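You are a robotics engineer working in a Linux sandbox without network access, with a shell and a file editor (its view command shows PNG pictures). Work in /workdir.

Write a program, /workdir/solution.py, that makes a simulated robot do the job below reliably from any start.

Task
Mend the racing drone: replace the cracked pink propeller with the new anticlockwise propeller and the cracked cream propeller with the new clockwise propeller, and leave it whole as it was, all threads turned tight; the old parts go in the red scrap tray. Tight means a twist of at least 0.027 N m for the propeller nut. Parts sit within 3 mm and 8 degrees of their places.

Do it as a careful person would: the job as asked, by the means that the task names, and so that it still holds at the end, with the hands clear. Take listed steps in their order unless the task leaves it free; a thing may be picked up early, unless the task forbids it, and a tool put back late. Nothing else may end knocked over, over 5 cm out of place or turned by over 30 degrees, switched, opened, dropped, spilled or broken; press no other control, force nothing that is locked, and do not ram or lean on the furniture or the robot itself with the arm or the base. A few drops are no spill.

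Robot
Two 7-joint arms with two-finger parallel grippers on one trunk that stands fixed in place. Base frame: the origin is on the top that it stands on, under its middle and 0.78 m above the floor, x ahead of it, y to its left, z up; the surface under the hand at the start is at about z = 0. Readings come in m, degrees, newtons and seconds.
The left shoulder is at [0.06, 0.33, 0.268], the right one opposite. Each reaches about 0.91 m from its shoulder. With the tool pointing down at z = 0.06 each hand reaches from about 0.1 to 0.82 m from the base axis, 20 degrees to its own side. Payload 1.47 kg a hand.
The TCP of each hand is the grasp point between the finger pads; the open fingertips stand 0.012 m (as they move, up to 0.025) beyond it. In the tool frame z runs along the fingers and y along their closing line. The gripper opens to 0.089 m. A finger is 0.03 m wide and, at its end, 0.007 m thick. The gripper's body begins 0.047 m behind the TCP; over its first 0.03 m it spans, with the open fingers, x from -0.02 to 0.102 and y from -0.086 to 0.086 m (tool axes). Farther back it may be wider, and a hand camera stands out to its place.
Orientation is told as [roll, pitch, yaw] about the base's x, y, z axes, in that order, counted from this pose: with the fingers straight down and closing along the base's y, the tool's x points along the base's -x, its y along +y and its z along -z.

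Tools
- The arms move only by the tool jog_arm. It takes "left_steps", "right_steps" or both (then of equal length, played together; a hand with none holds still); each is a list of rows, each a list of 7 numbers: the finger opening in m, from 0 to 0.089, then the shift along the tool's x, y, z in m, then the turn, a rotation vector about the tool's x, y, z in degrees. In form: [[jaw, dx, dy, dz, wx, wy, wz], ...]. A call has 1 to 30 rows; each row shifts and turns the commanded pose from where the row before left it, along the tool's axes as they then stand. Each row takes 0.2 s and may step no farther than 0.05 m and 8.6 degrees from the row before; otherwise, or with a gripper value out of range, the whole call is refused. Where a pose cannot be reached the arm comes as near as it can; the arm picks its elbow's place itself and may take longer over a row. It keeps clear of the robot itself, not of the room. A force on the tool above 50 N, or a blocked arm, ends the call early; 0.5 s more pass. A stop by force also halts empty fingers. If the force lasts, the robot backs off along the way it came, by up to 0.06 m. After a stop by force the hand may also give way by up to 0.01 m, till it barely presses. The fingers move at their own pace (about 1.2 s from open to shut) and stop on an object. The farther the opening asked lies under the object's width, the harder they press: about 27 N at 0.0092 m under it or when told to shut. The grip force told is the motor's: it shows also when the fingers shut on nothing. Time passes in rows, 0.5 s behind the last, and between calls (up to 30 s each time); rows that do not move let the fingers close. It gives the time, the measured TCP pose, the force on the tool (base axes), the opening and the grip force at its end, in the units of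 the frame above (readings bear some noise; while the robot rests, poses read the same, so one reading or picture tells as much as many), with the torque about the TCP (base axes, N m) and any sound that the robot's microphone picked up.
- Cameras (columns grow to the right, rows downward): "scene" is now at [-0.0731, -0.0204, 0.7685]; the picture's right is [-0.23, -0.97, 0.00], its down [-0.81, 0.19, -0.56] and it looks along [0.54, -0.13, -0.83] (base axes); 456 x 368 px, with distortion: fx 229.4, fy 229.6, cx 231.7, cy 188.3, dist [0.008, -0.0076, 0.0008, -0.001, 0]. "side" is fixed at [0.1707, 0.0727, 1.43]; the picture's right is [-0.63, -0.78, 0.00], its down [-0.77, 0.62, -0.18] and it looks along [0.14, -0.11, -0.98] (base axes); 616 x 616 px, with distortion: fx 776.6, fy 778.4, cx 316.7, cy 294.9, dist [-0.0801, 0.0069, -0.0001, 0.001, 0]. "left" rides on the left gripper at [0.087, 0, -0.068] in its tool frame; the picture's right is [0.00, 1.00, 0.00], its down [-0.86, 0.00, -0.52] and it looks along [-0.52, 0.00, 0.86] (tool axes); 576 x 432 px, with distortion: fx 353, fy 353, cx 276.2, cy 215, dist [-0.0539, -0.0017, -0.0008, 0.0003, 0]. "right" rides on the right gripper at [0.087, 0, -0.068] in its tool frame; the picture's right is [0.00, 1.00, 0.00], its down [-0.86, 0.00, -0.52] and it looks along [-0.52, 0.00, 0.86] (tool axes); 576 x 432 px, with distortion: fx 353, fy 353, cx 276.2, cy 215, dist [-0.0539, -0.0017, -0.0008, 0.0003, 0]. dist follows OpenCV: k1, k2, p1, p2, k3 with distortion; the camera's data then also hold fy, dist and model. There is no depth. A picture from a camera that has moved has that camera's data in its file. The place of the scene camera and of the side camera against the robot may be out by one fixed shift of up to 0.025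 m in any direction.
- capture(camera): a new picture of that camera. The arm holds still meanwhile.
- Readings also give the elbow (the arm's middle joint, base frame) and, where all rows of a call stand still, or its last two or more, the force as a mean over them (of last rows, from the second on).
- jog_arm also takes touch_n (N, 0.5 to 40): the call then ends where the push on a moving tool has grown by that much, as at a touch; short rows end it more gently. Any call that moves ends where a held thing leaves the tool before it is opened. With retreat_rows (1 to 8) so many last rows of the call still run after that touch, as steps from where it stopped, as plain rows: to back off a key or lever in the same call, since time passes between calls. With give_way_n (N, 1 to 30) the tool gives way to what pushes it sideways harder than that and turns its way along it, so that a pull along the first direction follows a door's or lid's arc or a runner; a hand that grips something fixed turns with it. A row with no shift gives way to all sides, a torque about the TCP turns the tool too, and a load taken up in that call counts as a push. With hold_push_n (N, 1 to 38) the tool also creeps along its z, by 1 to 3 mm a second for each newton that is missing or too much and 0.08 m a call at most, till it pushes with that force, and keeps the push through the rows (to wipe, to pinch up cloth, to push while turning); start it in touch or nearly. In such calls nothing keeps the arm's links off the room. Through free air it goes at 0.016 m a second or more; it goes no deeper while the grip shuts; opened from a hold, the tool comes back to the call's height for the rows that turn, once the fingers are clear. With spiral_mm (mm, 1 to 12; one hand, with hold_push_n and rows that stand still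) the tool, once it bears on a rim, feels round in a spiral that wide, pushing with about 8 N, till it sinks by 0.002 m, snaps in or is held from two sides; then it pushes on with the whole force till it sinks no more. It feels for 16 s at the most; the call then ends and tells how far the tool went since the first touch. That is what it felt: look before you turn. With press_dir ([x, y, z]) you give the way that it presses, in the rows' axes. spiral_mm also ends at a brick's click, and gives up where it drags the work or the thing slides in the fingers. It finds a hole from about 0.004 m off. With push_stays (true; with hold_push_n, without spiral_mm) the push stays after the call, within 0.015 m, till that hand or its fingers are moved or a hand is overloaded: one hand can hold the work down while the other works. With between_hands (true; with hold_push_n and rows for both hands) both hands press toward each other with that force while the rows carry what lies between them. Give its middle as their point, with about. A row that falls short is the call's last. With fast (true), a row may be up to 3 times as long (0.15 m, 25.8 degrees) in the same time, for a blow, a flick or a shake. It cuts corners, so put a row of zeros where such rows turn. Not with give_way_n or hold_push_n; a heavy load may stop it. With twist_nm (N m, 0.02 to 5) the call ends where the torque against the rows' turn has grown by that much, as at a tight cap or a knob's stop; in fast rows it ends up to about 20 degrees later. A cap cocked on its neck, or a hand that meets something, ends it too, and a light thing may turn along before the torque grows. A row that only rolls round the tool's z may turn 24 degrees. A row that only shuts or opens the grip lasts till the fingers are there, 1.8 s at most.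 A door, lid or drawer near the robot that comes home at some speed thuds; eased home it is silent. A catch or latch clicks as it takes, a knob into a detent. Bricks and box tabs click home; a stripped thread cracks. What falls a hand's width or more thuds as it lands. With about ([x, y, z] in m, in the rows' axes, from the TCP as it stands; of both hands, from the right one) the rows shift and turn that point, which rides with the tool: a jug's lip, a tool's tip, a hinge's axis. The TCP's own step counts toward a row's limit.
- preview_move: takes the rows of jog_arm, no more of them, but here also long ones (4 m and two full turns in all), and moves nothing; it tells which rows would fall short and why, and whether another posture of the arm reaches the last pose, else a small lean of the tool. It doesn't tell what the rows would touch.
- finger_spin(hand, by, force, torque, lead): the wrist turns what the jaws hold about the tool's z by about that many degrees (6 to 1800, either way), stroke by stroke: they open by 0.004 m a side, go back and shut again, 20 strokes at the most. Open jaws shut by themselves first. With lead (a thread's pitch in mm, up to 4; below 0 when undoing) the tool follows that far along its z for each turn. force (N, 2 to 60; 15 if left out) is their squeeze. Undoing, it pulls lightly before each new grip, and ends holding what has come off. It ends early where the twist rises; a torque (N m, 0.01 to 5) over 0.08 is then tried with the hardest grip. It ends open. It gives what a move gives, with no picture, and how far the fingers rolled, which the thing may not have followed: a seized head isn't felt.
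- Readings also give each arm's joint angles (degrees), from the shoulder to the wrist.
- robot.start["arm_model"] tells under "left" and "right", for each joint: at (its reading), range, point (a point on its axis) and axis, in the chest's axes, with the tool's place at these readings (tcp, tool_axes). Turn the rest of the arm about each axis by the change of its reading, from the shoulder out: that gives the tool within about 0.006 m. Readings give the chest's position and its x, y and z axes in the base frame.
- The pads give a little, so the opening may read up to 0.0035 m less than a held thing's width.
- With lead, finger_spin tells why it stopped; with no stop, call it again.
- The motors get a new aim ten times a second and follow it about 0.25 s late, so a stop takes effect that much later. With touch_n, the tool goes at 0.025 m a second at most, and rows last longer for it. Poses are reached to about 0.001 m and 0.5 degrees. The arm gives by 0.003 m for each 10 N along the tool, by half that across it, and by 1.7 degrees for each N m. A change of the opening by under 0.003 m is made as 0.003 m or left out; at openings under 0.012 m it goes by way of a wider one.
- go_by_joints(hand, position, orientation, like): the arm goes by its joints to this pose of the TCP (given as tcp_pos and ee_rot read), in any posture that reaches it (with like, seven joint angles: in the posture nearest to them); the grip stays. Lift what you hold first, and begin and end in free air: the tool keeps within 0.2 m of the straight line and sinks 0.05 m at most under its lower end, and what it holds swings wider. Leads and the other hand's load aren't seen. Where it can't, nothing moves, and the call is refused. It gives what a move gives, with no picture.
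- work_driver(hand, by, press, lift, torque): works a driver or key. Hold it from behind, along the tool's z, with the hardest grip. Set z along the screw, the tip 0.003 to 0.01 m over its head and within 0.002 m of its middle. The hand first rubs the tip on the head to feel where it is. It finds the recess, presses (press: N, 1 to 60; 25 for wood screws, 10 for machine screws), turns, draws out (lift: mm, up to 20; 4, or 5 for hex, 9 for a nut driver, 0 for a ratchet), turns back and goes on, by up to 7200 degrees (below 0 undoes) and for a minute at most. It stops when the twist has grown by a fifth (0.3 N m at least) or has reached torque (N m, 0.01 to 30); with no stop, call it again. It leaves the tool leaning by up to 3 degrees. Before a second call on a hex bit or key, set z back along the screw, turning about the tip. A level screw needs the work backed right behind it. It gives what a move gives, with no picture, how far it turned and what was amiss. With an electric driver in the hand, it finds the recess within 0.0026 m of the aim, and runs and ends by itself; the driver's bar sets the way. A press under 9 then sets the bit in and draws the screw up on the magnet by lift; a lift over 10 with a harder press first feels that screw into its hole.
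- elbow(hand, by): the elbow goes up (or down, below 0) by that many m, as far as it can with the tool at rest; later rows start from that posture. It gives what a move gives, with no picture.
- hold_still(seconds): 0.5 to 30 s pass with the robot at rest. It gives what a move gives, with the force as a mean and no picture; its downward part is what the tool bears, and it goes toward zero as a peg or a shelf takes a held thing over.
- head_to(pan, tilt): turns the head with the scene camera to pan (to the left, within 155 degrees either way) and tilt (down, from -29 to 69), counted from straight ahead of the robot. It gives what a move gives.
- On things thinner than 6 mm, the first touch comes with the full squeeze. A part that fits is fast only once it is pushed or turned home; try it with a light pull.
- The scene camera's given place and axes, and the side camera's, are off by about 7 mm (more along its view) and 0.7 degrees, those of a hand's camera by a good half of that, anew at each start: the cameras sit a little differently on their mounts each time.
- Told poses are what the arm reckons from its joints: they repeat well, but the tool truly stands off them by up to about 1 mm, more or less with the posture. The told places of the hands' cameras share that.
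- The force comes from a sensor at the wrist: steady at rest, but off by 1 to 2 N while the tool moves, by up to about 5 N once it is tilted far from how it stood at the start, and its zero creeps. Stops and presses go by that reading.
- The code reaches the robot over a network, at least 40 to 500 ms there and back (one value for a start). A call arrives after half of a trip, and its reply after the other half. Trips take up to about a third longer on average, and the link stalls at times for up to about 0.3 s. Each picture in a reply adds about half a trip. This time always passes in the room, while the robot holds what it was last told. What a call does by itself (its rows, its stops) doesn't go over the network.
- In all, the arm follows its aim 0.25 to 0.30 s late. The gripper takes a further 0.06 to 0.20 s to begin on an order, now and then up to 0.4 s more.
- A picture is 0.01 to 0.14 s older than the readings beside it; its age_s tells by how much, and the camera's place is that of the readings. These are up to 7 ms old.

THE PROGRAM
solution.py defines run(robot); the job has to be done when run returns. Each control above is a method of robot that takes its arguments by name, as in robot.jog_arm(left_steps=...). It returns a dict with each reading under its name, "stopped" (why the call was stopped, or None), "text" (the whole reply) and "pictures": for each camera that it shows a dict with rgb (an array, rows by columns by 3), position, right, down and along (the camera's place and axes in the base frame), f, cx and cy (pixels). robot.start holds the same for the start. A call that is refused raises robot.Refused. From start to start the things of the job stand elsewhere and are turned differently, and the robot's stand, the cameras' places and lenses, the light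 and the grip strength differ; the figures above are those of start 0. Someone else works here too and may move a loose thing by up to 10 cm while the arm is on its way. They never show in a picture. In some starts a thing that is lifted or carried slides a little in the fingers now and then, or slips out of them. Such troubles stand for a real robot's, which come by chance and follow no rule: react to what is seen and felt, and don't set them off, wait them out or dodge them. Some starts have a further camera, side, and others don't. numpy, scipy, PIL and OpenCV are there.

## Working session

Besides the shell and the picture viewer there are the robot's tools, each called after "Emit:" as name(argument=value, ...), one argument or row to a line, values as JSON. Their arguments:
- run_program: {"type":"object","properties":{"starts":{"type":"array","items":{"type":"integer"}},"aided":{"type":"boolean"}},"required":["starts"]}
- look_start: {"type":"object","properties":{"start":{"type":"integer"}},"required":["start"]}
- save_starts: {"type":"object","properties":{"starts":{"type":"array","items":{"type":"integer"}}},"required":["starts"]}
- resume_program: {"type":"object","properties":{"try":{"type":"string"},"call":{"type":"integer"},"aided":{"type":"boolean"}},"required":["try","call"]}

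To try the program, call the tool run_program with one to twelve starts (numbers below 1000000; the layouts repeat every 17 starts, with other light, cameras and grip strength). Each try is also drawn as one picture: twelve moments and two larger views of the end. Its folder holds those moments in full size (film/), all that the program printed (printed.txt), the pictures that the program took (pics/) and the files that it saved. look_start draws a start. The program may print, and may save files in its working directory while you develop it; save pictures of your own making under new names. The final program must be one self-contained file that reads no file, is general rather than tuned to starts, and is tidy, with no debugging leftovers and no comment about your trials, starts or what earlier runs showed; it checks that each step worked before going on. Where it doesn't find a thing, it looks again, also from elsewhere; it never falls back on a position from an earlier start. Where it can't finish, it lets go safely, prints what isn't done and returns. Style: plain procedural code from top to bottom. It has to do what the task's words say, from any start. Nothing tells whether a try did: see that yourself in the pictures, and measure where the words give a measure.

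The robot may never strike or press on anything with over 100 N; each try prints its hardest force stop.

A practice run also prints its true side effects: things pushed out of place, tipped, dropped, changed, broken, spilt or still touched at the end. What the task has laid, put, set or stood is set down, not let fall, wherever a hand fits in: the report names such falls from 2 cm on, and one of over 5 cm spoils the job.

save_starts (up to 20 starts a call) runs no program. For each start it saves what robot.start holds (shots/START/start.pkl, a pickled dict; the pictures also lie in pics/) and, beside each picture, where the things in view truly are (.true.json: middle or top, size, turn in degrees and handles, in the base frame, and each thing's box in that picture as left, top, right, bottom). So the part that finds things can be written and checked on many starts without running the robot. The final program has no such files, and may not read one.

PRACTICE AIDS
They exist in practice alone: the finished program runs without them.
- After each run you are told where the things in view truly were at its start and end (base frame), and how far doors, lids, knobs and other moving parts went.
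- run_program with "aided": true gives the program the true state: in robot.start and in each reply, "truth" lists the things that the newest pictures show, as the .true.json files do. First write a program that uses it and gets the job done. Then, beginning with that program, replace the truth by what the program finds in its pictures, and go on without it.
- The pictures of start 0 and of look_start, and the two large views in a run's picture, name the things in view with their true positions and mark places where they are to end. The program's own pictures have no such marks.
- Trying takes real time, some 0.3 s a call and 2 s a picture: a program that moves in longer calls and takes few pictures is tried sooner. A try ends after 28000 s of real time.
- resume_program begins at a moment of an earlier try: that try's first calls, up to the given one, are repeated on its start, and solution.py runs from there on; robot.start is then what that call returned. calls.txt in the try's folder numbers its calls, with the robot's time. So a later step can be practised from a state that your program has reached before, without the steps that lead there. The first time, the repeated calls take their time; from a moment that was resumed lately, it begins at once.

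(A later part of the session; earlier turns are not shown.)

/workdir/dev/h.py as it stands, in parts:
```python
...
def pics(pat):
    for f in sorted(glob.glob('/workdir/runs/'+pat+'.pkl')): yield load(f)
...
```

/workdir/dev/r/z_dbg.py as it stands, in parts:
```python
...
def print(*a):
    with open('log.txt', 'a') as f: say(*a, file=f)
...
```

Emit:
run_program(
  starts=[119,120,122,123,124,126,127,132],
  aided=true,
)

```text
start 119: the program ran to its end; ended at 654 s after 349 calls; force stops 0; side effects: none; picture: runs/049_start119/film.png
truly, at the start (base frame, m): clockwise propeller middle [0.461, -0.05, 0.035], turned -90.0 degrees; anticlockwise propeller middle [0.52, 0.27, 0.024], turned -70.0 degrees; anticlockwise propeller middle [0.332, -0.046, 0.035], turned -90.0 degrees; clockwise propeller middle [0.561, 0.146, 0.024], turned -70.0 degrees; propeller nut middle [0.472, -0.056, 0.041], turned -90.0 degrees; propeller nut middle [0.473, -0.234, 0.041], turned -90.0 degrees; cracked pink propeller middle [0.483, -0.238, 0.035], turned -90.0 degrees; cracked cream propeller middle [0.346, -0.228, 0.035], turned -90.0 degrees; red scrap tray top [0.295, -0.505, 0.004], turned -90.0 degrees; battery connector middle [0.415, -0.11, 0.055], turned to 67.1 degrees (shut 0.0, open 82.0); rear right motor middle [0.472, -0.056, 0.022], turned to -0.0 degrees (shut 0.0, open 360.0); first screw box lid middle [0.555, 0.012, 0.01], turned to -0.0 degrees (shut 0.0, open 150.0); second screw box lid middle [0.555, -0.028, 0.01], turned to -0.0 degrees (shut 0.0, open 150.0); third screw box lid middle [0.555, -0.069, 0.01], turned to -0.0 degrees (shut 0.0, open 150.0); front right motor middle [0.336, -0.058, 0.022], turned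 to -0.0 degrees (shut 0.0, open 360.0); racing drone middle [0.403, -0.147, 0.047], turned -90.0 degrees
truly, at the end (base frame, m): clockwise propeller middle [0.461, -0.05, 0.035], turned -90.0 degrees; anticlockwise propeller middle [0.288, -0.491, 0.008], turned 166.0 degrees; anticlockwise propeller middle [0.332, -0.046, 0.035], turned -90.0 degrees; clockwise propeller middle [0.293, -0.471, 0.015], turned -36.0 degrees; propeller nut middle [0.471, -0.056, 0.041], turned -90.0 degrees; propeller nut middle [0.473, -0.234, 0.041], turned -90.0 degrees; propeller nut middle [0.335, -0.059, 0.041], turned -90.0 degrees; propeller nut middle [0.339, -0.238, 0.041], turned -86.0 degrees; cracked pink propeller middle [0.483, -0.238, 0.035], turned -90.0 degrees; cracked cream propeller middle [0.346, -0.228, 0.035], turned -86.0 degrees; red scrap tray top [0.295, -0.505, 0.004], turned -90.0 degrees; spare arm middle [0.289, 0.545, 0.005], turned -90.0 degrees; spare arm middle [0.317, 0.545, 0.005], turned -90.0 degrees; spare parts tray middle [0.327, 0.545, 0.009], turned -90.0 degrees; front left motor middle [0.339, -0.238, 0.022], turned to 3.8 degrees (shut 0.0, open 360.0); spare motor middle [0.355, 0.553, 0.02], turned -110.0 degrees
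truly, parts that move: battery connector turns from 0 (shut) to 82 (open) degrees: 67.1 at the start, 67.1 to 67.1 on the way, 67.1 at the end; rear right motor turns from 0 (shut) to 360 (open) degrees: -0 at the start, -0 to -0 on the way, 0 at the end; first screw box lid turns from 0 (shut) to 150 (open) degrees: -0 at the start, -0 to -0 on the way, -0 at the end; second screw box lid turns from 0 (shut) to 150 (open) degrees: -0 at the start, -0 to -0 on the way, -0 at the end; third screw box lid turns from 0 (shut) to 150 (open) degrees: -0 at the start, -0 to -0 on the way, -0 at the end; front right motor turns from 0 (shut) to 360 (open) degrees: -0 at the start, -0 to -0 on the way, 0 at the end; front left motor turns from 0 (shut) to 360 (open) degrees: -0 at the start, -0 to 4.5 on the way, 3.8 at the end; rear left motor turns from 0 (shut) to 360 (open) degrees: -0 at the start, -0 to 0.1 on the way, 0.1 at the end

start 120: the program ran to its end; ended at 157 s after 86 calls; force stops 0; side effects: none; picture: runs/049_start120/film.png
truly, at the start (base frame, m): clockwise propeller middle [0.461, -0.15, 0.035], turned -90.0 degrees; anticlockwise propeller middle [0.552, 0.17, 0.024], turned -73.0 degrees; anticlockwise propeller middle [0.332, -0.146, 0.035], turned -90.0 degrees; clockwise propeller middle [0.588, 0.044, 0.024], turned -73.0 degrees; propeller nut middle [0.472, -0.156, 0.041], turned -90.0 degrees; propeller nut middle [0.473, -0.334, 0.041], turned -90.0 degrees; propeller nut middle [0.339, -0.337, 0.041], turned -90.0 degrees; cracked pink propeller middle [0.483, -0.338, 0.035], turned -90.0 degrees; cracked cream propeller middle [0.346, -0.328, 0.035], turned -90.0 degrees; red scrap tray top [0.295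, -0.605, 0.004], turned -90.0 degrees; coiled cable middle [0.688, -0.494, 0.467], turned -4.0 degrees; rear right motor middle [0.472, -0.156, 0.022], turned to -0.0 degrees (shut 0.0, open 360.0); first screw box lid middle [0.555, -0.088, 0.01], turned to -0.0 degrees (shut 0.0, open 150.0); battery connector middle [0.415, -0.21, 0.055], turned to 67.1 degrees (shut 0.0, open 82.0); second screw box lid middle [0.555, -0.128, 0.01], turned to -0.0 degrees (shut 0.0, open 150.0); propeller stand middle [0.55, 0.099, 0.015], turned -73.0 degrees
truly, at the end (base frame, m): clockwise propeller middle [0.461, -0.15, 0.035], turned -90.0 degrees; anticlockwise propeller middle [0.535, -0.57, 0.004], turned 24.0 degrees; anticlockwise propeller middle [0.332, -0.146, 0.035], turned -90.0 degrees; clockwise propeller middle [0.588, 0.044, 0.024], turned -73.0 degrees; propeller nut middle [0.472, -0.156, 0.041], turned -90.0 degrees; propeller nut middle [0.473, -0.334, 0.041], turned -90.0 degrees; propeller nut middle [0.339, -0.337, 0.041], turned -90.0 degrees; cracked pink propeller middle [0.483, -0.338, 0.035], turned -90.0 degrees; cracked cream propeller middle [0.346, -0.328, 0.035], turned -90.0 degrees; red scrap tray top [0.295, -0.605, 0.004], turned -90.0 degrees; drinking glass middle [0.605, -0.538, 0.052], turned -90.0 degrees; red scrap tray middle [0.295, -0.605, 0.013], turned -90.0 degrees; soldering iron cord middle [0.485, -0.727, 0.037]; rear left motor middle [0.473, -0.334, 0.022], turned to 0.0 degrees (shut 0.0, open 360.0); front left motor middle [0.339, -0.337, 0.022], turned to 0.0 degrees (shut 0.0, open 360.0); flux syringe middle [0.667, -0.475, 0.01], turned 104.0 degrees
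truly, parts that move: rear right motor turns from 0 (shut) to 360 (open) degrees: -0 at the start, -0 to 0.1 on the way, 0.1 at the end; first screw box lid turns from 0 (shut) to 150 (open) degrees: -0 at the start, -0 to -0 on the way, -0 at the end; battery connector turns from 0 (shut) to 82 (open) degrees: 67.1 at the start, 67.1 to 67.1 on the way, 67.1 at the end; second screw box lid turns from 0 (shut) to 150 (open) degrees: -0 at the start, -0 to -0 on the way, -0 at the end; front left motor turns from 0 (shut) to 360 (open) degrees: -0 at the start, -0 to -0 on the way, 0 at the end; front right motor turns from 0 (shut) to 360 (open) degrees: -0 at the start, -0 to -0 on the way, -0 at the end; rear left motor turns from 0 (shut) to 360 (open) degrees: -0 at the start, -0 to -0 on the way, 0 at the end; temperature dial turns from 0 (shut) to 270 (open) degrees: 0 at the start, 0 to 0 on the way, 0 at the end
FAILED Setback('the propeller slipped out of the fingers')

start 122: the program ran to its end; ended at 489 s after 263 calls; force stops 0; side effects: none; picture: runs/049_start122/film.png
truly, at the start (base frame, m): clockwise propeller middle [0.411, -0.1, 0.035], turned -90.0 degrees; anticlockwise propeller middle [0.503, 0.221, 0.024], turned -103.0 degrees; anticlockwise propeller middle [0.282, -0.096, 0.035], turned -90.0 degrees; clockwise propeller middle [0.471, 0.095, 0.024], turned -103.0 degrees; propeller nut middle [0.422, -0.106, 0.041], turned -90.0 degrees; propeller nut middle [0.423, -0.284, 0.041], turned -90.0 degrees; propeller nut middle [0.286, -0.108, 0.041], turned -90.0 degrees; propeller nut middle [0.289, -0.287, 0.041], turned -90.0 degrees; cracked pink propeller middle [0.433, -0.288, 0.035], turned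 -90.0 degrees; cracked cream propeller middle [0.296, -0.278, 0.035], turned -90.0 degrees; red scrap tray top [0.245, -0.555, 0.004], turned -90.0 degrees; coiled cable middle [0.638, -0.444, 0.467], turned -4.0 degrees; battery connector middle [0.365, -0.16, 0.055], turned to 67.1 degrees (shut 0.0, open 82.0); rear right motor middle [0.422, -0.106, 0.022], turned to -0.0 degrees (shut 0.0, open 360.0); front right motor middle [0.286, -0.108, 0.022], turned to -0.0 degrees (shut 0.0, open 360.0); first screw box lid middle [0.505, -0.037, 0.01], turned to -0.0 degrees (shut 0.0, open 150.0)
truly, at the end (base frame, m): clockwise propeller middle [0.41, -0.105, 0.035], turned -65.0 degrees; anticlockwise propeller middle [0.241, -0.518, 0.015], turned 50.0 degrees; anticlockwise propeller middle [0.282, -0.096, 0.035], turned -90.0 degrees; clockwise propeller middle [0.245, -0.518, 0.008], turned -38.0 degrees; propeller nut middle [0.422, -0.106, 0.041], turned -65.0 degrees; propeller nut middle [0.423, -0.284, 0.041], turned -92.0 degrees; propeller nut middle [0.286, -0.108, 0.041], turned -90.0 degrees; propeller nut middle [0.289, -0.287, 0.041], turned -90.0 degrees; cracked pink propeller middle [0.433, -0.289, 0.035], turned -92.0 degrees; cracked cream propeller middle [0.296, -0.278, 0.035], turned -90.0 degrees; red scrap tray top [0.245, -0.555, 0.004], turned -90.0 degrees; spare motor middle [0.312, 0.547, 0.02], turned -35.0 degrees; spare parts tray middle [0.277, 0.495, 0.009], turned -90.0 degrees; spare motor middle [0.305, 0.503, 0.02], turned -110.0 degrees; spare motor middle [0.307, 0.46, 0.02], turned -90.0 degrees; front left motor middle [0.289, -0.287, 0.022], turned to 0.0 degrees (shut 0.0, open 360.0)
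truly, parts that move: battery connector turns from 0 (shut) to 82 (open) degrees: 67.1 at the start, 67.1 to 67.1 on the way, 67.1 at the end; rear right motor turns from 0 (shut) to 360 (open) degrees: -0 at the start, -3.1 to 24.7 on the way, 24.7 at the end; front right motor turns from 0 (shut) to 360 (open) degrees: -0 at the start, -0.4 to -0 on the way, -0.4 at the end; first screw box lid turns from 0 (shut) to 150 (open) degrees: -0 at the start, -0 to -0 on the way, -0 at the end; front left motor turns from 0 (shut) to 360 (open) degrees: -0 at the start, -0 to -0 on the way, 0 at the end; rear left motor turns from 0 (shut) to 360 (open) degrees: -0 at the start, -2.4 to -0 on the way, -2.4 at the end; second screw box lid turns from 0 (shut) to 150 (open) degrees: -0 at the start, -0 to -0 on the way, -0 at the end; third screw box lid turns from 0 (shut) to 150 (open) degrees: -0 at the start, -0 to -0 on the way, -0 at the end

start 123: the program ran to its end; ended at 774 s after 443 calls; force stops 0; side effects: prop rr is still touched; picture: runs/049_start123/film.png
truly, at the start (base frame, m): clockwise propeller middle [0.411, -0.05, 0.035], turned -90.0 degrees; anticlockwise propeller middle [0.429, 0.264, 0.024], turned -87.0 degrees; anticlockwise propeller middle [0.282, -0.046, 0.035], turned -90.0 degrees; clockwise propeller middle [0.433, 0.133, 0.024], turned -87.0 degrees; propeller nut middle [0.422, -0.056, 0.041], turned -90.0 degrees; propeller nut middle [0.423, -0.234, 0.041], turned -90.0 degrees; propeller nut middle [0.286, -0.058, 0.041], turned -90.0 degrees; propeller nut middle [0.289, -0.237, 0.041], turned -90.0 degrees; cracked pink propeller middle [0.433, -0.238, 0.035], turned -90.0 degrees; cracked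 cream propeller middle [0.296, -0.228, 0.035], turned -90.0 degrees; red scrap tray top [0.245, -0.505, 0.004], turned -90.0 degrees; soldering iron middle [0.613, -0.542, 0.113], turned -91.0 degrees; soldering iron cord middle [0.435, -0.627, 0.037]; drinking glass middle [0.555, -0.438, 0.052], turned -90.0 degrees; tip sponge middle [0.568, -0.55, 0.041], turned -90.0 degrees; coiled cable middle [0.638, -0.394, 0.467], turned -4.0 degrees
truly, at the end (base frame, m): clockwise propeller middle [0.411, -0.05, 0.035], turned -90.0 degrees; anticlockwise propeller middle [0.424, -0.451, 0.024], turned 104.0 degrees; anticlockwise propeller middle [0.282, -0.046, 0.035], turned -90.0 degrees; clockwise propeller middle [0.43, -0.473, 0.004], turned 173.0 degrees; propeller nut middle [0.422, -0.056, 0.041], turned -90.0 degrees; propeller nut middle [0.423, -0.234, 0.041], turned -90.0 degrees; propeller nut middle [0.286, -0.058, 0.041], turned -90.0 degrees; propeller nut middle [0.289, -0.237, 0.041], turned -90.0 degrees; cracked pink propeller middle [0.433, -0.238, 0.035], turned -90.0 degrees; cracked cream propeller middle [0.296, -0.228, 0.035], turned -90.0 degrees; red scrap tray top [0.245, -0.505, 0.004], turned -90.0 degrees; soldering iron cord middle [0.435, -0.627, 0.037]; drinking glass middle [0.555, -0.438, 0.052], turned -90.0 degrees; red scrap tray middle [0.245, -0.505, 0.013], turned -90.0 degrees; temperature dial middle [0.532, -0.594, 0.017], turned to 0.0 degrees (shut 0.0, open 270.0); tip sponge middle [0.568, -0.55, 0.041], turned -90.0 degrees
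truly, parts that move: front left motor turns from 0 (shut) to 360 (open) degrees: -0 at the start, -0 to -0 on the way, -0 at the end; battery connector turns from 0 (shut) to 82 (open) degrees: 67.1 at the start, 67.1 to 67.1 on the way, 67.1 at the end; front right motor turns from 0 (shut) to 360 (open) degrees: -0 at the start, -0 to -0 on the way, -0 at the end; rear left motor turns from 0 (shut) to 360 (open) degrees: -0 at the start, -0 to -0 on the way, -0 at the end; rear right motor turns from 0 (shut) to 360 (open) degrees: -0 at the start, -0 to -0 on the way, -0 at the end; first screw box lid turns from 0 (shut) to 150 (open) degrees: -0 at the start, -0 to -0 on the way, -0 at the end; second screw box lid turns from 0 (shut) to 150 (open) degrees: -0 at the start, -0 to -0 on the way, -0 at the end; temperature dial turns from 0 (shut) to 270 (open) degrees: 0 at the start, 0 to 0 on the way, 0 at the end
FAILED Setback('the right hand does not get where it should')

start 124: the program ran to its end; ended at 249 s after 140 calls; force stops 0; side effects: none; picture: runs/049_start124/film.png
truly, at the start (base frame, m): clockwise propeller middle [0.461, -0.05, 0.035], turned -90.0 degrees; anticlockwise propeller middle [0.514, 0.279, 0.024], turned -64.0 degrees; anticlockwise propeller middle [0.332, -0.046, 0.035], turned -90.0 degrees; clockwise propeller middle [0.569, 0.16, 0.024], turned -64.0 degrees; propeller nut middle [0.472, -0.056, 0.041], turned -90.0 degrees; propeller nut middle [0.473, -0.234, 0.041], turned -90.0 degrees; propeller nut middle [0.336, -0.058, 0.041], turned -90.0 degrees; propeller nut middle [0.339, -0.237, 0.041], turned -90.0 degrees; cracked pink propeller middle [0.483, -0.238, 0.035], turned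 -90.0 degrees; cracked cream propeller middle [0.346, -0.228, 0.035], turned -90.0 degrees; red scrap tray top [0.295, -0.505, 0.004], turned -90.0 degrees; drinking glass middle [0.605, -0.438, 0.052], turned -90.0 degrees; soldering iron middle [0.663, -0.542, 0.113], turned -91.0 degrees; battery connector middle [0.415, -0.11, 0.055], turned to 67.1 degrees (shut 0.0, open 82.0); rear right motor middle [0.472, -0.056, 0.022], turned to -0.0 degrees (shut 0.0, open 360.0); coiled cable middle [0.688, -0.394, 0.467], turned -4.0 degrees
truly, at the end (base frame, m): clockwise propeller middle [0.461, -0.05, 0.035], turned -90.0 degrees; anticlockwise propeller middle [0.515, 0.281, 0.024], turned -62.0 degrees; anticlockwise propeller middle [0.332, -0.046, 0.035], turned -90.0 degrees; clockwise propeller middle [0.454, -0.466, 0.004], turned 63.0 degrees; propeller nut middle [0.472, -0.056, 0.041], turned -90.0 degrees; propeller nut middle [0.473, -0.234, 0.041], turned -90.0 degrees; propeller nut middle [0.336, -0.058, 0.041], turned -90.0 degrees; propeller nut middle [0.339, -0.237, 0.041], turned -90.0 degrees; cracked pink propeller middle [0.483, -0.238, 0.035], turned -90.0 degrees; cracked cream propeller middle [0.346, -0.228, 0.035], turned -90.0 degrees; red scrap tray top [0.295, -0.505, 0.004], turned -90.0 degrees; red scrap tray middle [0.295, -0.505, 0.013], turned -90.0 degrees; soldering iron cord middle [0.485, -0.627, 0.037]; drinking glass middle [0.605, -0.438, 0.052], turned -90.0 degrees; temperature dial middle [0.582, -0.594, 0.017], turned to 0.0 degrees (shut 0.0, open 270.0); tip sponge middle [0.618, -0.55, 0.041], turned -90.0 degrees
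truly, parts that move: battery connector turns from 0 (shut) to 82 (open) degrees: 67.1 at the start, 67.1 to 67.1 on the way, 67.1 at the end; rear right motor turns from 0 (shut) to 360 (open) degrees: -0 at the start, -0 to -0 on the way, -0 at the end; front left motor turns from 0 (shut) to 360 (open) degrees: -0 at the start, -0 to -0 on the way, -0 at the end; front right motor turns from 0 (shut) to 360 (open) degrees: -0 at the start, -0 to -0 on the way, -0 at the end; rear left motor turns from 0 (shut) to 360 (open) degrees: -0 at the start, -0 to -0 on the way, -0 at the end; first screw box lid turns from 0 (shut) to 150 (open) degrees: -0 at the start, -0 to -0 on the way, -0 at the end; second screw box lid turns from 0 (shut) to 150 (open) degrees: -0 at the start, -0 to -0 on the way, -0 at the end; temperature dial turns from 0 (shut) to 270 (open) degrees: 0 at the start, 0 to 0 on the way, 0 at the end
FAILED Setback('the propeller slipped out of the fingers')

start 126: the program ran to its end; ended at 550 s after 268 calls; force stops 0; side effects: none; picture: runs/049_start126/film.png
truly, at the start (base frame, m): clockwise propeller middle [0.461, -0.1, 0.035], turned -90.0 degrees; anticlockwise propeller middle [0.527, 0.221, 0.024], turned -100.0 degrees; anticlockwise propeller middle [0.332, -0.096, 0.035], turned -90.0 degrees; clockwise propeller middle [0.502, 0.093, 0.024], turned -100.0 degrees; propeller nut middle [0.472, -0.106, 0.041], turned -90.0 degrees; propeller nut middle [0.473, -0.284, 0.041], turned -90.0 degrees; propeller nut middle [0.339, -0.287, 0.041], turned -90.0 degrees; cracked pink propeller middle [0.483, -0.288, 0.035], turned -90.0 degrees; cracked cream propeller middle [0.346, -0.278, 0.035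], turned -90.0 degrees; battery connector middle [0.415, -0.16, 0.055], turned to 67.1 degrees (shut 0.0, open 82.0); rear right motor middle [0.472, -0.106, 0.022], turned to -0.0 degrees (shut 0.0, open 360.0); front right motor middle [0.336, -0.108, 0.022], turned to -0.0 degrees (shut 0.0, open 360.0); racing drone middle [0.403, -0.197, 0.047], turned -90.0 degrees; second screw box lid middle [0.555, -0.077, 0.01], turned to -0.0 degrees (shut 0.0, open 150.0); third screw box lid middle [0.555, -0.119, 0.01], turned to -0.0 degrees (shut 0.0, open 150.0); first screw box lid middle [0.555, -0.037, 0.01], turned to -0.0 degrees (shut 0.0, open 150.0)
truly, at the end (base frame, m): clockwise propeller middle [0.461, -0.096, 0.035], turned -93.0 degrees; anticlockwise propeller middle [0.308, -0.532, 0.015], turned -77.0 degrees; anticlockwise propeller middle [0.332, -0.087, 0.035], turned -92.0 degrees; clockwise propeller middle [0.309, -0.533, 0.008], turned -157.0 degrees; propeller nut middle [0.471, -0.103, 0.041], turned -93.0 degrees; propeller nut middle [0.466, -0.281, 0.041], turned -90.0 degrees; propeller nut middle [0.335, -0.1, 0.041], turned -92.0 degrees; propeller nut middle [0.332, -0.279, 0.041], turned -91.0 degrees; cracked pink propeller middle [0.476, -0.285, 0.035], turned -90.0 degrees; cracked cream propeller middle [0.339, -0.27, 0.035], turned -91.0 degrees; red scrap tray top [0.295, -0.555, 0.004], turned -90.0 degrees; spare arm middle [0.289, 0.495, 0.005], turned -90.0 degrees; spare arm middle [0.317, 0.495, 0.005], turned -90.0 degrees; front left motor middle [0.332, -0.279, 0.022], turned to 1.0 degrees (shut 0.0, open 360.0); spare parts tray middle [0.327, 0.495, 0.009], turned -90.0 degrees; spare motor middle [0.362, 0.547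, 0.02], turned -35.0 degrees
truly, parts that move: battery connector turns from 0 (shut) to 82 (open) degrees: 67.1 at the start, 67.1 to 67.1 on the way, 67.1 at the end; rear right motor turns from 0 (shut) to 360 (open) degrees: -0 at the start, -0.8 to -0 on the way, -0.8 at the end; front right motor turns from 0 (shut) to 360 (open) degrees: -0 at the start, -0 to -0 on the way, -0 at the end; second screw box lid turns from 0 (shut) to 150 (open) degrees: -0 at the start, -0 to -0 on the way, -0 at the end; third screw box lid turns from 0 (shut) to 150 (open) degrees: -0 at the start, -0 to -0 on the way, -0 at the end; first screw box lid turns from 0 (shut) to 150 (open) degrees: -0 at the start, -0 to -0 on the way, -0 at the end; front left motor turns from 0 (shut) to 360 (open) degrees: -0 at the start, -0 to 1 on the way, 1 at the end; rear left motor turns from 0 (shut) to 360 (open) degrees: -0 at the start, -0 to 1.7 on the way, 1.7 at the end

start 127: the program ran to its end; ended at 368 s after 228 calls; force stops 0; side effects: none; picture: runs/049_start127/film.png
truly, at the start (base frame, m): clockwise propeller middle [0.411, 0.0, 0.035], turned -90.0 degrees; anticlockwise propeller middle [0.485, 0.321, 0.024], turned -102.0 degrees; anticlockwise propeller middle [0.282, 0.004, 0.035], turned -90.0 degrees; clockwise propeller middle [0.455, 0.194, 0.024], turned -102.0 degrees; propeller nut middle [0.422, -0.006, 0.041], turned -90.0 degrees; propeller nut middle [0.423, -0.184, 0.041], turned -90.0 degrees; propeller nut middle [0.286, -0.008, 0.041], turned -90.0 degrees; propeller nut middle [0.289, -0.187, 0.041], turned -90.0 degrees; cracked pink propeller middle [0.433, -0.188, 0.035], turned -90.0 degrees; cracked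 cream propeller middle [0.296, -0.178, 0.035], turned -90.0 degrees; red scrap tray top [0.245, -0.455, 0.004], turned -90.0 degrees; coiled cable middle [0.638, -0.344, 0.467], turned -4.0 degrees; soldering iron middle [0.613, -0.492, 0.113], turned -91.0 degrees; drinking glass middle [0.556, -0.388, 0.052], turned -90.0 degrees; battery connector middle [0.365, -0.06, 0.055], turned to 67.1 degrees (shut 0.0, open 82.0); masking tape middle [0.678, -0.509, 0.473], turned -106.0 degrees
truly, at the end (base frame, m): clockwise propeller middle [0.411, 0.0, 0.035], turned -90.0 degrees; anticlockwise propeller middle [0.33, -0.259, 0.007], turned -113.0 degrees; anticlockwise propeller middle [0.282, 0.004, 0.035], turned -90.0 degrees; clockwise propeller middle [0.244, -0.417, 0.008], turned -36.0 degrees; propeller nut middle [0.422, -0.006, 0.041], turned -90.0 degrees; propeller nut middle [0.423, -0.184, 0.041], turned -90.0 degrees; propeller nut middle [0.286, -0.008, 0.041], turned -90.0 degrees; propeller nut middle [0.289, -0.187, 0.041], turned -87.0 degrees; cracked pink propeller middle [0.433, -0.188, 0.035], turned -90.0 degrees; cracked cream propeller middle [0.296, -0.178, 0.035], turned -87.0 degrees; red scrap tray top [0.245, -0.455, 0.004], turned -90.0 degrees; spare arm middle [0.267, 0.595, 0.005], turned -90.0 degrees; spare parts tray middle [0.277, 0.595, 0.009], turned -90.0 degrees; spare motor middle [0.307, 0.56, 0.02], turned -90.0 degrees; spare motor middle [0.305, 0.603, 0.02], turned -110.0 degrees; spare motor middle [0.312, 0.647, 0.02], turned -35.0 degrees
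truly, parts that move: battery connector turns from 0 (shut) to 82 (open) degrees: 67.1 at the start, 67.1 to 67.1 on the way, 67.1 at the end; front left motor turns from 0 (shut) to 360 (open) degrees: -0 at the start, -0 to 12.6 on the way, 3.3 at the end; front right motor turns from 0 (shut) to 360 (open) degrees: -0 at the start, -0 to -0 on the way, -0 at the end; rear left motor turns from 0 (shut) to 360 (open) degrees: -0 at the start, -0 to -0 on the way, 0 at the end; rear right motor turns from 0 (shut) to 360 (open) degrees: -0 at the start, -0 to -0 on the way, -0 at the end; first screw box lid turns from 0 (shut) to 150 (open) degrees: -0 at the start, -0 to -0 on the way, -0 at the end; second screw box lid turns from 0 (shut) to 150 (open) degrees: -0 at the start, -0 to -0 on the way, -0 at the end; temperature dial turns from 0 (shut) to 270 (open) degrees: 0 at the start, 0 to 0 on the way, 0 at the end

start 132: the program ran to its end; ended at 897 s after 515 calls; force stops 0; side effects: none; picture: runs/049_start132/film.png
truly, at the start (base frame, m): clockwise propeller middle [0.461, -0.05, 0.035], turned -90.0 degrees; anticlockwise propeller middle [0.486, 0.276, 0.024], turned -81.0 degrees; anticlockwise propeller middle [0.332, -0.046, 0.035], turned -90.0 degrees; clockwise propeller middle [0.505, 0.147, 0.024], turned -81.0 degrees; propeller nut middle [0.472, -0.056, 0.041], turned -90.0 degrees; propeller nut middle [0.473, -0.234, 0.041], turned -90.0 degrees; propeller nut middle [0.336, -0.058, 0.041], turned -90.0 degrees; propeller nut middle [0.339, -0.237, 0.041], turned -90.0 degrees; cracked pink propeller middle [0.483, -0.238, 0.035], turned -90.0 degrees; cracked cream propeller middle [0.346, -0.228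, 0.035], turned -90.0 degrees; red scrap tray top [0.295, -0.505, 0.004], turned -90.0 degrees; battery connector middle [0.415, -0.11, 0.055], turned to 67.1 degrees (shut 0.0, open 82.0); rear right motor middle [0.472, -0.056, 0.022], turned to -0.0 degrees (shut 0.0, open 360.0); first screw box lid middle [0.555, 0.012, 0.01], turned to -0.0 degrees (shut 0.0, open 150.0); second screw box lid middle [0.555, -0.028, 0.01], turned to -0.0 degrees (shut 0.0, open 150.0); coiled cable middle [0.688, -0.394, 0.467], turned -4.0 degrees
truly, at the end (base frame, m): clockwise propeller middle [0.461, -0.041, 0.035], turned -92.0 degrees; anticlockwise propeller middle [0.462, -0.47, 0.004], turned -135.0 degrees; anticlockwise propeller middle [0.332, -0.034, 0.035], turned -92.0 degrees; clockwise propeller middle [0.452, -0.455, 0.013], turned 35.0 degrees; propeller nut middle [0.471, -0.048, 0.041], turned -92.0 degrees; propeller nut middle [0.468, -0.226, 0.041], turned -68.0 degrees; propeller nut middle [0.335, -0.046, 0.041], turned -92.0 degrees; propeller nut middle [0.333, -0.225, 0.041], turned -79.0 degrees; cracked pink propeller middle [0.479, -0.226, 0.035], turned -68.0 degrees; cracked cream propeller middle [0.339, -0.215, 0.035], turned -79.0 degrees; red scrap tray top [0.295, -0.505, 0.004], turned -90.0 degrees; spare arm middle [0.289, 0.545, 0.005], turned -90.0 degrees; spare arm middle [0.317, 0.545, 0.005], turned -90.0 degrees; spare parts tray middle [0.327, 0.545, 0.009], turned -90.0 degrees; front left motor middle [0.333, -0.225, 0.022], turned to 12.4 degrees (shut 0.0, open 360.0); spare motor middle [0.355, 0.553, 0.02], turned -110.0 degrees
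truly, parts that move: battery connector turns from 0 (shut) to 82 (open) degrees: 67.1 at the start, 67.1 to 67.1 on the way, 67.1 at the end; rear right motor turns from 0 (shut) to 360 (open) degrees: -0 at the start, -0 to -0 on the way, -0 at the end; first screw box lid turns from 0 (shut) to 150 (open) degrees: -0 at the start, -0 to -0 on the way, -0 at the end; second screw box lid turns from 0 (shut) to 150 (open) degrees: -0 at the start, -0 to -0 on the way, -0 at the end; front left motor turns from 0 (shut) to 360 (open) degrees: -0 at the start, -0 to 12.9 on the way, 12.4 at the end; front right motor turns from 0 (shut) to 360 (open) degrees: -0 at the start, -0 to -0 on the way, 0 at the end; rear left motor turns from 0 (shut) to 360 (open) degrees: -0 at the start, -0 to 23.1 on the way, 23.1 at the end; temperature dial turns from 0 (shut) to 270 (open) degrees: 0 at the start, 0 to 0 on the way, 0 at the end
```

```bash
cd /workdir && cat > dev/s8.sh <<'EOF'
#!/bin/bash
for d in runs/$1_*; do echo "== ${d#runs/}"; grep -h "^DROP\|^While\|FOUND\|PICKED\|GAVE\|sweep\|Setback\|Error" $d/log.txt | sed -e "s/PICKED.*/OK/; s/slopes.*//; s/'//g; s/the //g; s/propeller/prop/g; s/While //; s/\] \[0.*\(, 0\.[0-9]*\|, -0.[0-9]*\)\] $/] fit z\1/; s/sweep \([-0-9.]*\) .* t\([0-9]*\)\]/sw \1 t\2/; s/^DROP \([a-z]*\) .*/\nDROP \1/; s/^ *//; s/fingers do not get hold of prop/nohold/; s/FOUND //" | tr '\n' ';' | sed 's/;;/\n/g'; echo; done
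EOF
chmod +x dev/s8.sh; dev/s8.sh 049 | cut -c1-520
```

```text
== 049_start119
OK
DROP pink;[[0.449, 0.078, 0.005] y-50.0 t10] fit z, 0.0078;prop slipped out of fingers;[[0.451, 0.072, 0.006] y-64.0 t11] fit z, 0.0076;sw 1.076 t0;OK
DROP pink;[[0.393, -0.319, 0.007] y174.0 t0] fit z, 0.0049;sw 0.8069 t0;nohold;[[0.476, -0.471, 0.004] y75.0 t0] fit z, 0.0086;sw 0.8368 t0;OK;OK
DROP cream;[[0.406, -0.211, 0.038] y-127.0 t39] fit z, 0.036;nohold;[[0.406, -0.211, 0.038] y-127.0 t39] fit z, 0.0362;sw -0.4882 t0;OK
DROP cream;[[0.375, -0.271, 0.016] y-58.0 t21] fit z, 0.0209;sw -0.9349 t0;OK;
== 049_start120
OK
DROP pink;[[0.433, -0.094, 0.007] y-36.0 t0] fit z, 0.0058;sw 0.8509 t0;OK;raise Setback(%s slipped out of fingers % load);<run_path>.Setback: prop slipped out of fingers;
== 049_start122
OK
DROP cream;[[0.374, -0.034, 0.007] y-55.0 t0] fit z, 0.01;sw -0.6447 t0;OK
DROP cream;[[0.363, -0.098, 0.007] y-178.0 t0] fit z, 0.007;sw -0.8539 t0;OK;OK
DROP pink;[[0.395, 0.016, 0.007] y169.0 t9] fit z, 0.0032;sw 0.8078 t0;OK
DROP pink;[[0.35, -0.347, 0.016] y44.0 t24] fit z, 0.0169;sw 1.123 t0;OK;
== 049_start123
OK
DROP cream;[[0.321, 0.14, 0.004] y-94.0 t180, [0.221, 0.119, 0.004] y-40.0 t0] fit z, 0.0022;sw 0.5678 t180;sw -1.104 t0;prop slipped out of fingers;[[0.412, -0.49, 0.004] y93.0 t0] fit z, 0.0056;sw -1.08 t0;prop slipped out of fingers;[[0.421, -0.456, 0.004] y174.0 t0] fit z, 0.0027;sw -1.121 t0;nohold;[[0.422, -0.477, 0.004] y165.0 t0] fit z, 0.0049;sw -1.153 t0;nohold;[[0.424, -0.471, 0.004] y162.0 t0] fit z, 0.0073;sw -1.083 t0;prop slipped out of fingers;GAVE UP;OK
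DROP pink;[[0.392, 0.141, 0.016] y-142.0 t18] fit z, 0.0166;sw 2.992 t0;OK
DROP pink;[[0.401, 0.191, 0.012] y-14.0 t0] fit z, 0.011;sw -0.3999 t7;right hand does not get where it should;right hand does not get where it should;right hand does not get where it should;right hand does not get where it should;right hand does not get where it should;GAVE UP;raise Setback(right hand does not get where it should);<run_path>.Setback: right hand does not get where it should;
== 049_start124
OK
DROP cream;[[0.472, 0.198, 0.005] y-127.0 t5] fit z, 0.0053;sw -0.955 t0;OK
DROP cream;[[0.429, 0.145, 0.004] y25.0 t0] fit z, 0.0058;sw -0.8926 t0;OK;raise Setback(%s slipped out of fingers % load);<run_path>.Setback: prop slipped out of fingers;
== 049_start126
OK
DROP cream;[[0.423, -0.061, 0.015] y-94.0 t19] fit z, 0.0156;sw -0.9493 t0;OK
DROP cream;[[0.383, -0.355, 0.011] y163.0 t24] fit z, 0.0222;sw -0.7351 t0;OK;OK
DROP pink;[[0.377, -0.243, 0.017] y-174.0 t31] fit z, 0.024;sw 1.048 t0;OK
DROP pink;[[0.425, -0.341, 0.029] y-67.0 t36] fit z, 0.0281;sw 0.9935 t0;OK;
== 049_start127
OK
DROP pink;right hand does not get where it should;right hand does not get where it should;right hand does not get where it should;right hand does not get where it should;right hand does not get where it should;GAVE UP;OK
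DROP cream;right hand does not get where it should;[[0.329, -0.231, 0.022] y-55.0 t27] fit z, 0.0185;sw -0.621 t0;OK
DROP cream;[[0.298, -0.204, 0.028] y-61.0 t42] fit z, 0.0303;sw -0.9821 t0;OK;
== 049_start132
OK
DROP pink;dropped pink prop is not to be seen;[[0.392, -0.275, 0.017] y-135.0 t52] fit z, 0.0301;sw -0.6561 t180;sw 0.751 t0;prop slipped out of fingers;[[0.477, -0.462, 0.004] y-94.0 t0] fit z, 0.0075;sw 0.8328 t0;nohold;[[0.473, -0.485, 0.004] y-160.0 t0] fit z, 0.0083;sw 0.7938 t0;nohold;[[0.476, -0.487, 0.004] y-157.0 t0] fit z, 0.007;sw 0.8186 t0;nohold;GAVE UP;OK
DROP cream;[[0.389, -0.255, 0.033] y-114.0 t51] fit z, 0.0268;nohold;[[0.389, -0.255, 0.033] y-114.0 t52] fit z, 0.0313;sw 0.3177 t173;sw 0.109 t177;sw -1.266 t9;nohold;[[0.46, -0.48, 0.004] y92.0 t10] fit z, 0.0046;nohold;[[0.464, -0.482, 0.004] y98.0 t11] fit z, 0.0121;sw -3.283 t13;nohold;[[0.448, -0.461, 0.011] y28.0 t13] fit z, 0.0166;sw -4.136 t12;nohold;GAVE UP;
```

```bash
cd /workdir && for s in 123 132 120; do echo == $s; grep -A5 "sweep" runs/049_start$s/log.txt | grep -v "sweep\|^--\|let_go\|==\|FOUND\|fit_star" | sed -e 's/ t[0-9]* c[0-9]*//; s/ T-*0.[0-9]*//' | cut -c1-130 | head -14; done; for s in 123 127; do echo == $s; grep -B2 -A1 "does not get where" runs/049_start$s/log.txt | head -8 | cut -c1-150; done
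```

```text
== 123
   touch True [0.3937, -0.4755, 0.0252] h-137 w0.0259 F[-0.3, 0.3, 0.6]
   touch True [0.3937, -0.4756, 0.0252] h-137 w0.0259 F[-0.1, 0.0, 0.2]
   pinch_prop  [0.3933, -0.4748, 0.1718] h-137 w0.0019 F[-0.6, -0.2, 0.1]
   touch True [0.3948, -0.479, 0.0447] h-156 w0.0019 F[-0.9, 0.3, 0.7]
   lay_prop_flat  [0.3945, -0.4788, 0.1264] h-156 w0.0401 F[-1.0, 0.1, -0.4]
   touch False [0.399, -0.4719, 0.0188] h-115 w0.0888 F[-0.6, 0.0, 0.2]
   take_prop  [0.3993, -0.4717, 0.0202] h-115 w0.0773 F[-2.0, 0.5, 3.4]
    !! [0.3992, -0.4724, 0.0296] h-115 w0.0725 F[-0.4, 0.1, 0.4] jog_arm stopped in row 4 (right hand): the held thing left the to
While the propeller slipped out of the fingers
   touch False [0.3995, -0.4738, 0.0184] h-37 w0.0888 F[-0.4, 0.0, 0.1]
   take_prop  [0.3999, -0.4741, 0.0192] h-37 w0.0780 F[-1.1, 0.1, 2.9]
    !! [0.3996, -0.4743, 0.0313] h-37 w0.0725 F[-0.4, 0.1, 0.1] jog_arm stopped in row 5 (right hand): the held thing left the too
While the propeller slipped out of the fingers
   touch False [0.3964, -0.4797, 0.0183] h-43 w0.0888 F[-0.5, 0.4, 0.7]
== 132
   touch True [0.4439, -0.4702, 0.025] h176 w0.0257 F[-0.3, -0.1, 0.8]
   touch True [0.4439, -0.4702, 0.025] h176 w0.0257 F[-0.1, -0.2, 0.5]
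   pinch_prop  [0.4428, -0.4695, 0.1719] h176 w0.0027 F[-0.2, -0.4, 0.1]
   touch True [0.4398, -0.4784, 0.0438] h-155 w0.0027 F[-0.1, 0.2, 0.1]
   lay_prop_flat  [0.441, -0.477, 0.1271] h-155 w0.0399 F[0.1, 0.2, 0.3]
   touch False [0.4492, -0.481, 0.0188] h-20 w0.0887 F[-0.1, -0.3, 0.1]
   take_prop  [0.4489, -0.4813, 0.0194] h-20 w0.0780 F[-0.6, -0.5, 1.0]
    !! [0.4494, -0.4808, 0.0269] h-20 w0.0680 F[-0.2, -0.7, 0.5] jog_arm stopped in row 3 (right hand): the held thing left the to
While the propeller slipped out of the fingers
   touch False [0.4441, -0.473, 0.0182] h-92 w0.0887 F[0.0, -0.3, -0.2]
    !! [0.444, -0.4742, 0.0258] h-92 w0.0677 F[-3.0, -0.9, 4.3] jog_arm stopped in row 1 (right hand): the held thing left the too
While the fingers do not get hold of the propeller
   touch False [0.4474, -0.4764, 0.0184] h-87 w0.0887 F[0.0, -0.5, 0.3]
    !! [0.4494, -0.4764, 0.0232] h-87 w0.0733 F[-2.1, -0.1, 3.0] jog_arm stopped in row 1 (right hand): the held thing left the to
== 120
   touch False [0.4546, -0.5751, 0.0187] h-91 w0.0889 F[-0.1, 0.1, 0.0]
   take_prop  [0.4545, -0.5751, 0.0192] h-91 w0.0796 F[-0.3, 0.3, 0.4]
  PICKED ['[0.472, -0.57, 0.112] y79.0 t1']
    !! [0.4415, -0.5329, 0.1269] h-35 w0.0725 F[-0.1, 0.1, -0.2] jog_arm stopped in row 8 (right hand): the held thing left the to
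Traceback (most recent call last):
== 123
   pinch_prop  t747 c419 [0.3999, -0.4736, 0.1716] h178 w0.0029 F[-0.2, 0.7, 0.0] T0.00
   touch True t753 c422 [0.3975, -0.4791, 0.0453] h-154 w0.0029 F[-1.3, -0.2, 1.7] T-0.01
While the right hand does not get where it should
== let_go () t755 c424 [0.3973, -0.4779, 0.0632] h-154 w0.0401 F[-0.8, 0.5, 0.6] T0.02
While the right hand does not get where it should
== let_go () t760 c428 [0.3976, -0.4778, 0.0632] h-154 w0.0883 F[-0.8, 0.7, 0.5] T0.00
While the right hand does not get where it should
== let_go () t764 c432 [0.3976, -0.4778, 0.0632] h-154 w0.0883 F[-0.8, 0.7, 0.5] T0.00
== 127
DROP pink 0 [-0.0078, -0.0696, 0.1268]
== let_go () t73 c43 [0.3454, -0.2537, 0.1269] h71 w0.0888 F[-0.1, 0.3, -0.1] T0.00
While the right hand does not get where it should
== let_go () t86 c51 [0.2542, -0.2298, 0.2041] h27 w0.0888 F[-0.4, 0.5, -0.3] T-0.03
While the right hand does not get where it should
== let_go () t99 c59 [0.259, -0.2425, 0.204] h24 w0.0888 F[-0.5, 0.7, -0.6] T-0.05
While the right hand does not get where it should
== let_go () t111 c67 [0.256, -0.2312, 0.2044] h27 w0.0888 F[-0.6, 0.6, -0.4] T-0.05
```

```bash
cd /workdir && grep -n "" runs/049_start123/calls.txt | sed -n '420,429p' | cut -c1-330; python - <<'EOF'
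exec(open('/workdir/dev/h.py').read())
for p in list(pics('049_start123/*'))[-3:]: print(p['name'],p['reading']['right_joint angles'],p['reading']['right_tcp_pos'])
EOF
```

```text
420:420 748.4 s jog_arm
421:421 750.3 s jog_arm
422:422 752.6 s jog_arm
423:423 754.1 s jog_arm
424:424 755.0 s jog_arm
425:425 756.3 s jog_arm
426:426 757.2 s jog_arm
427:427 759.1 s jog_arm
428:428 760.1 s jog_arm
429:429 761.0 s jog_arm
049_start123/053_find_dropped [46.6, 2.2, 4.2, 133.3, -1.0, 13.5, 0.7] [0.4075, 0.0977, 0.196]
049_start123/054_see_laid [5.1, -39.7, -38.7, 170.0, -59.7, 19.9, 40.4] [0.3856, -0.4518, 0.1568]
049_start123/055_see_laid [-29.9, -14.2, 0.7, 173.7, -23.3, -11.1, 16.3] [0.3939, -0.4617, 0.0967]
```

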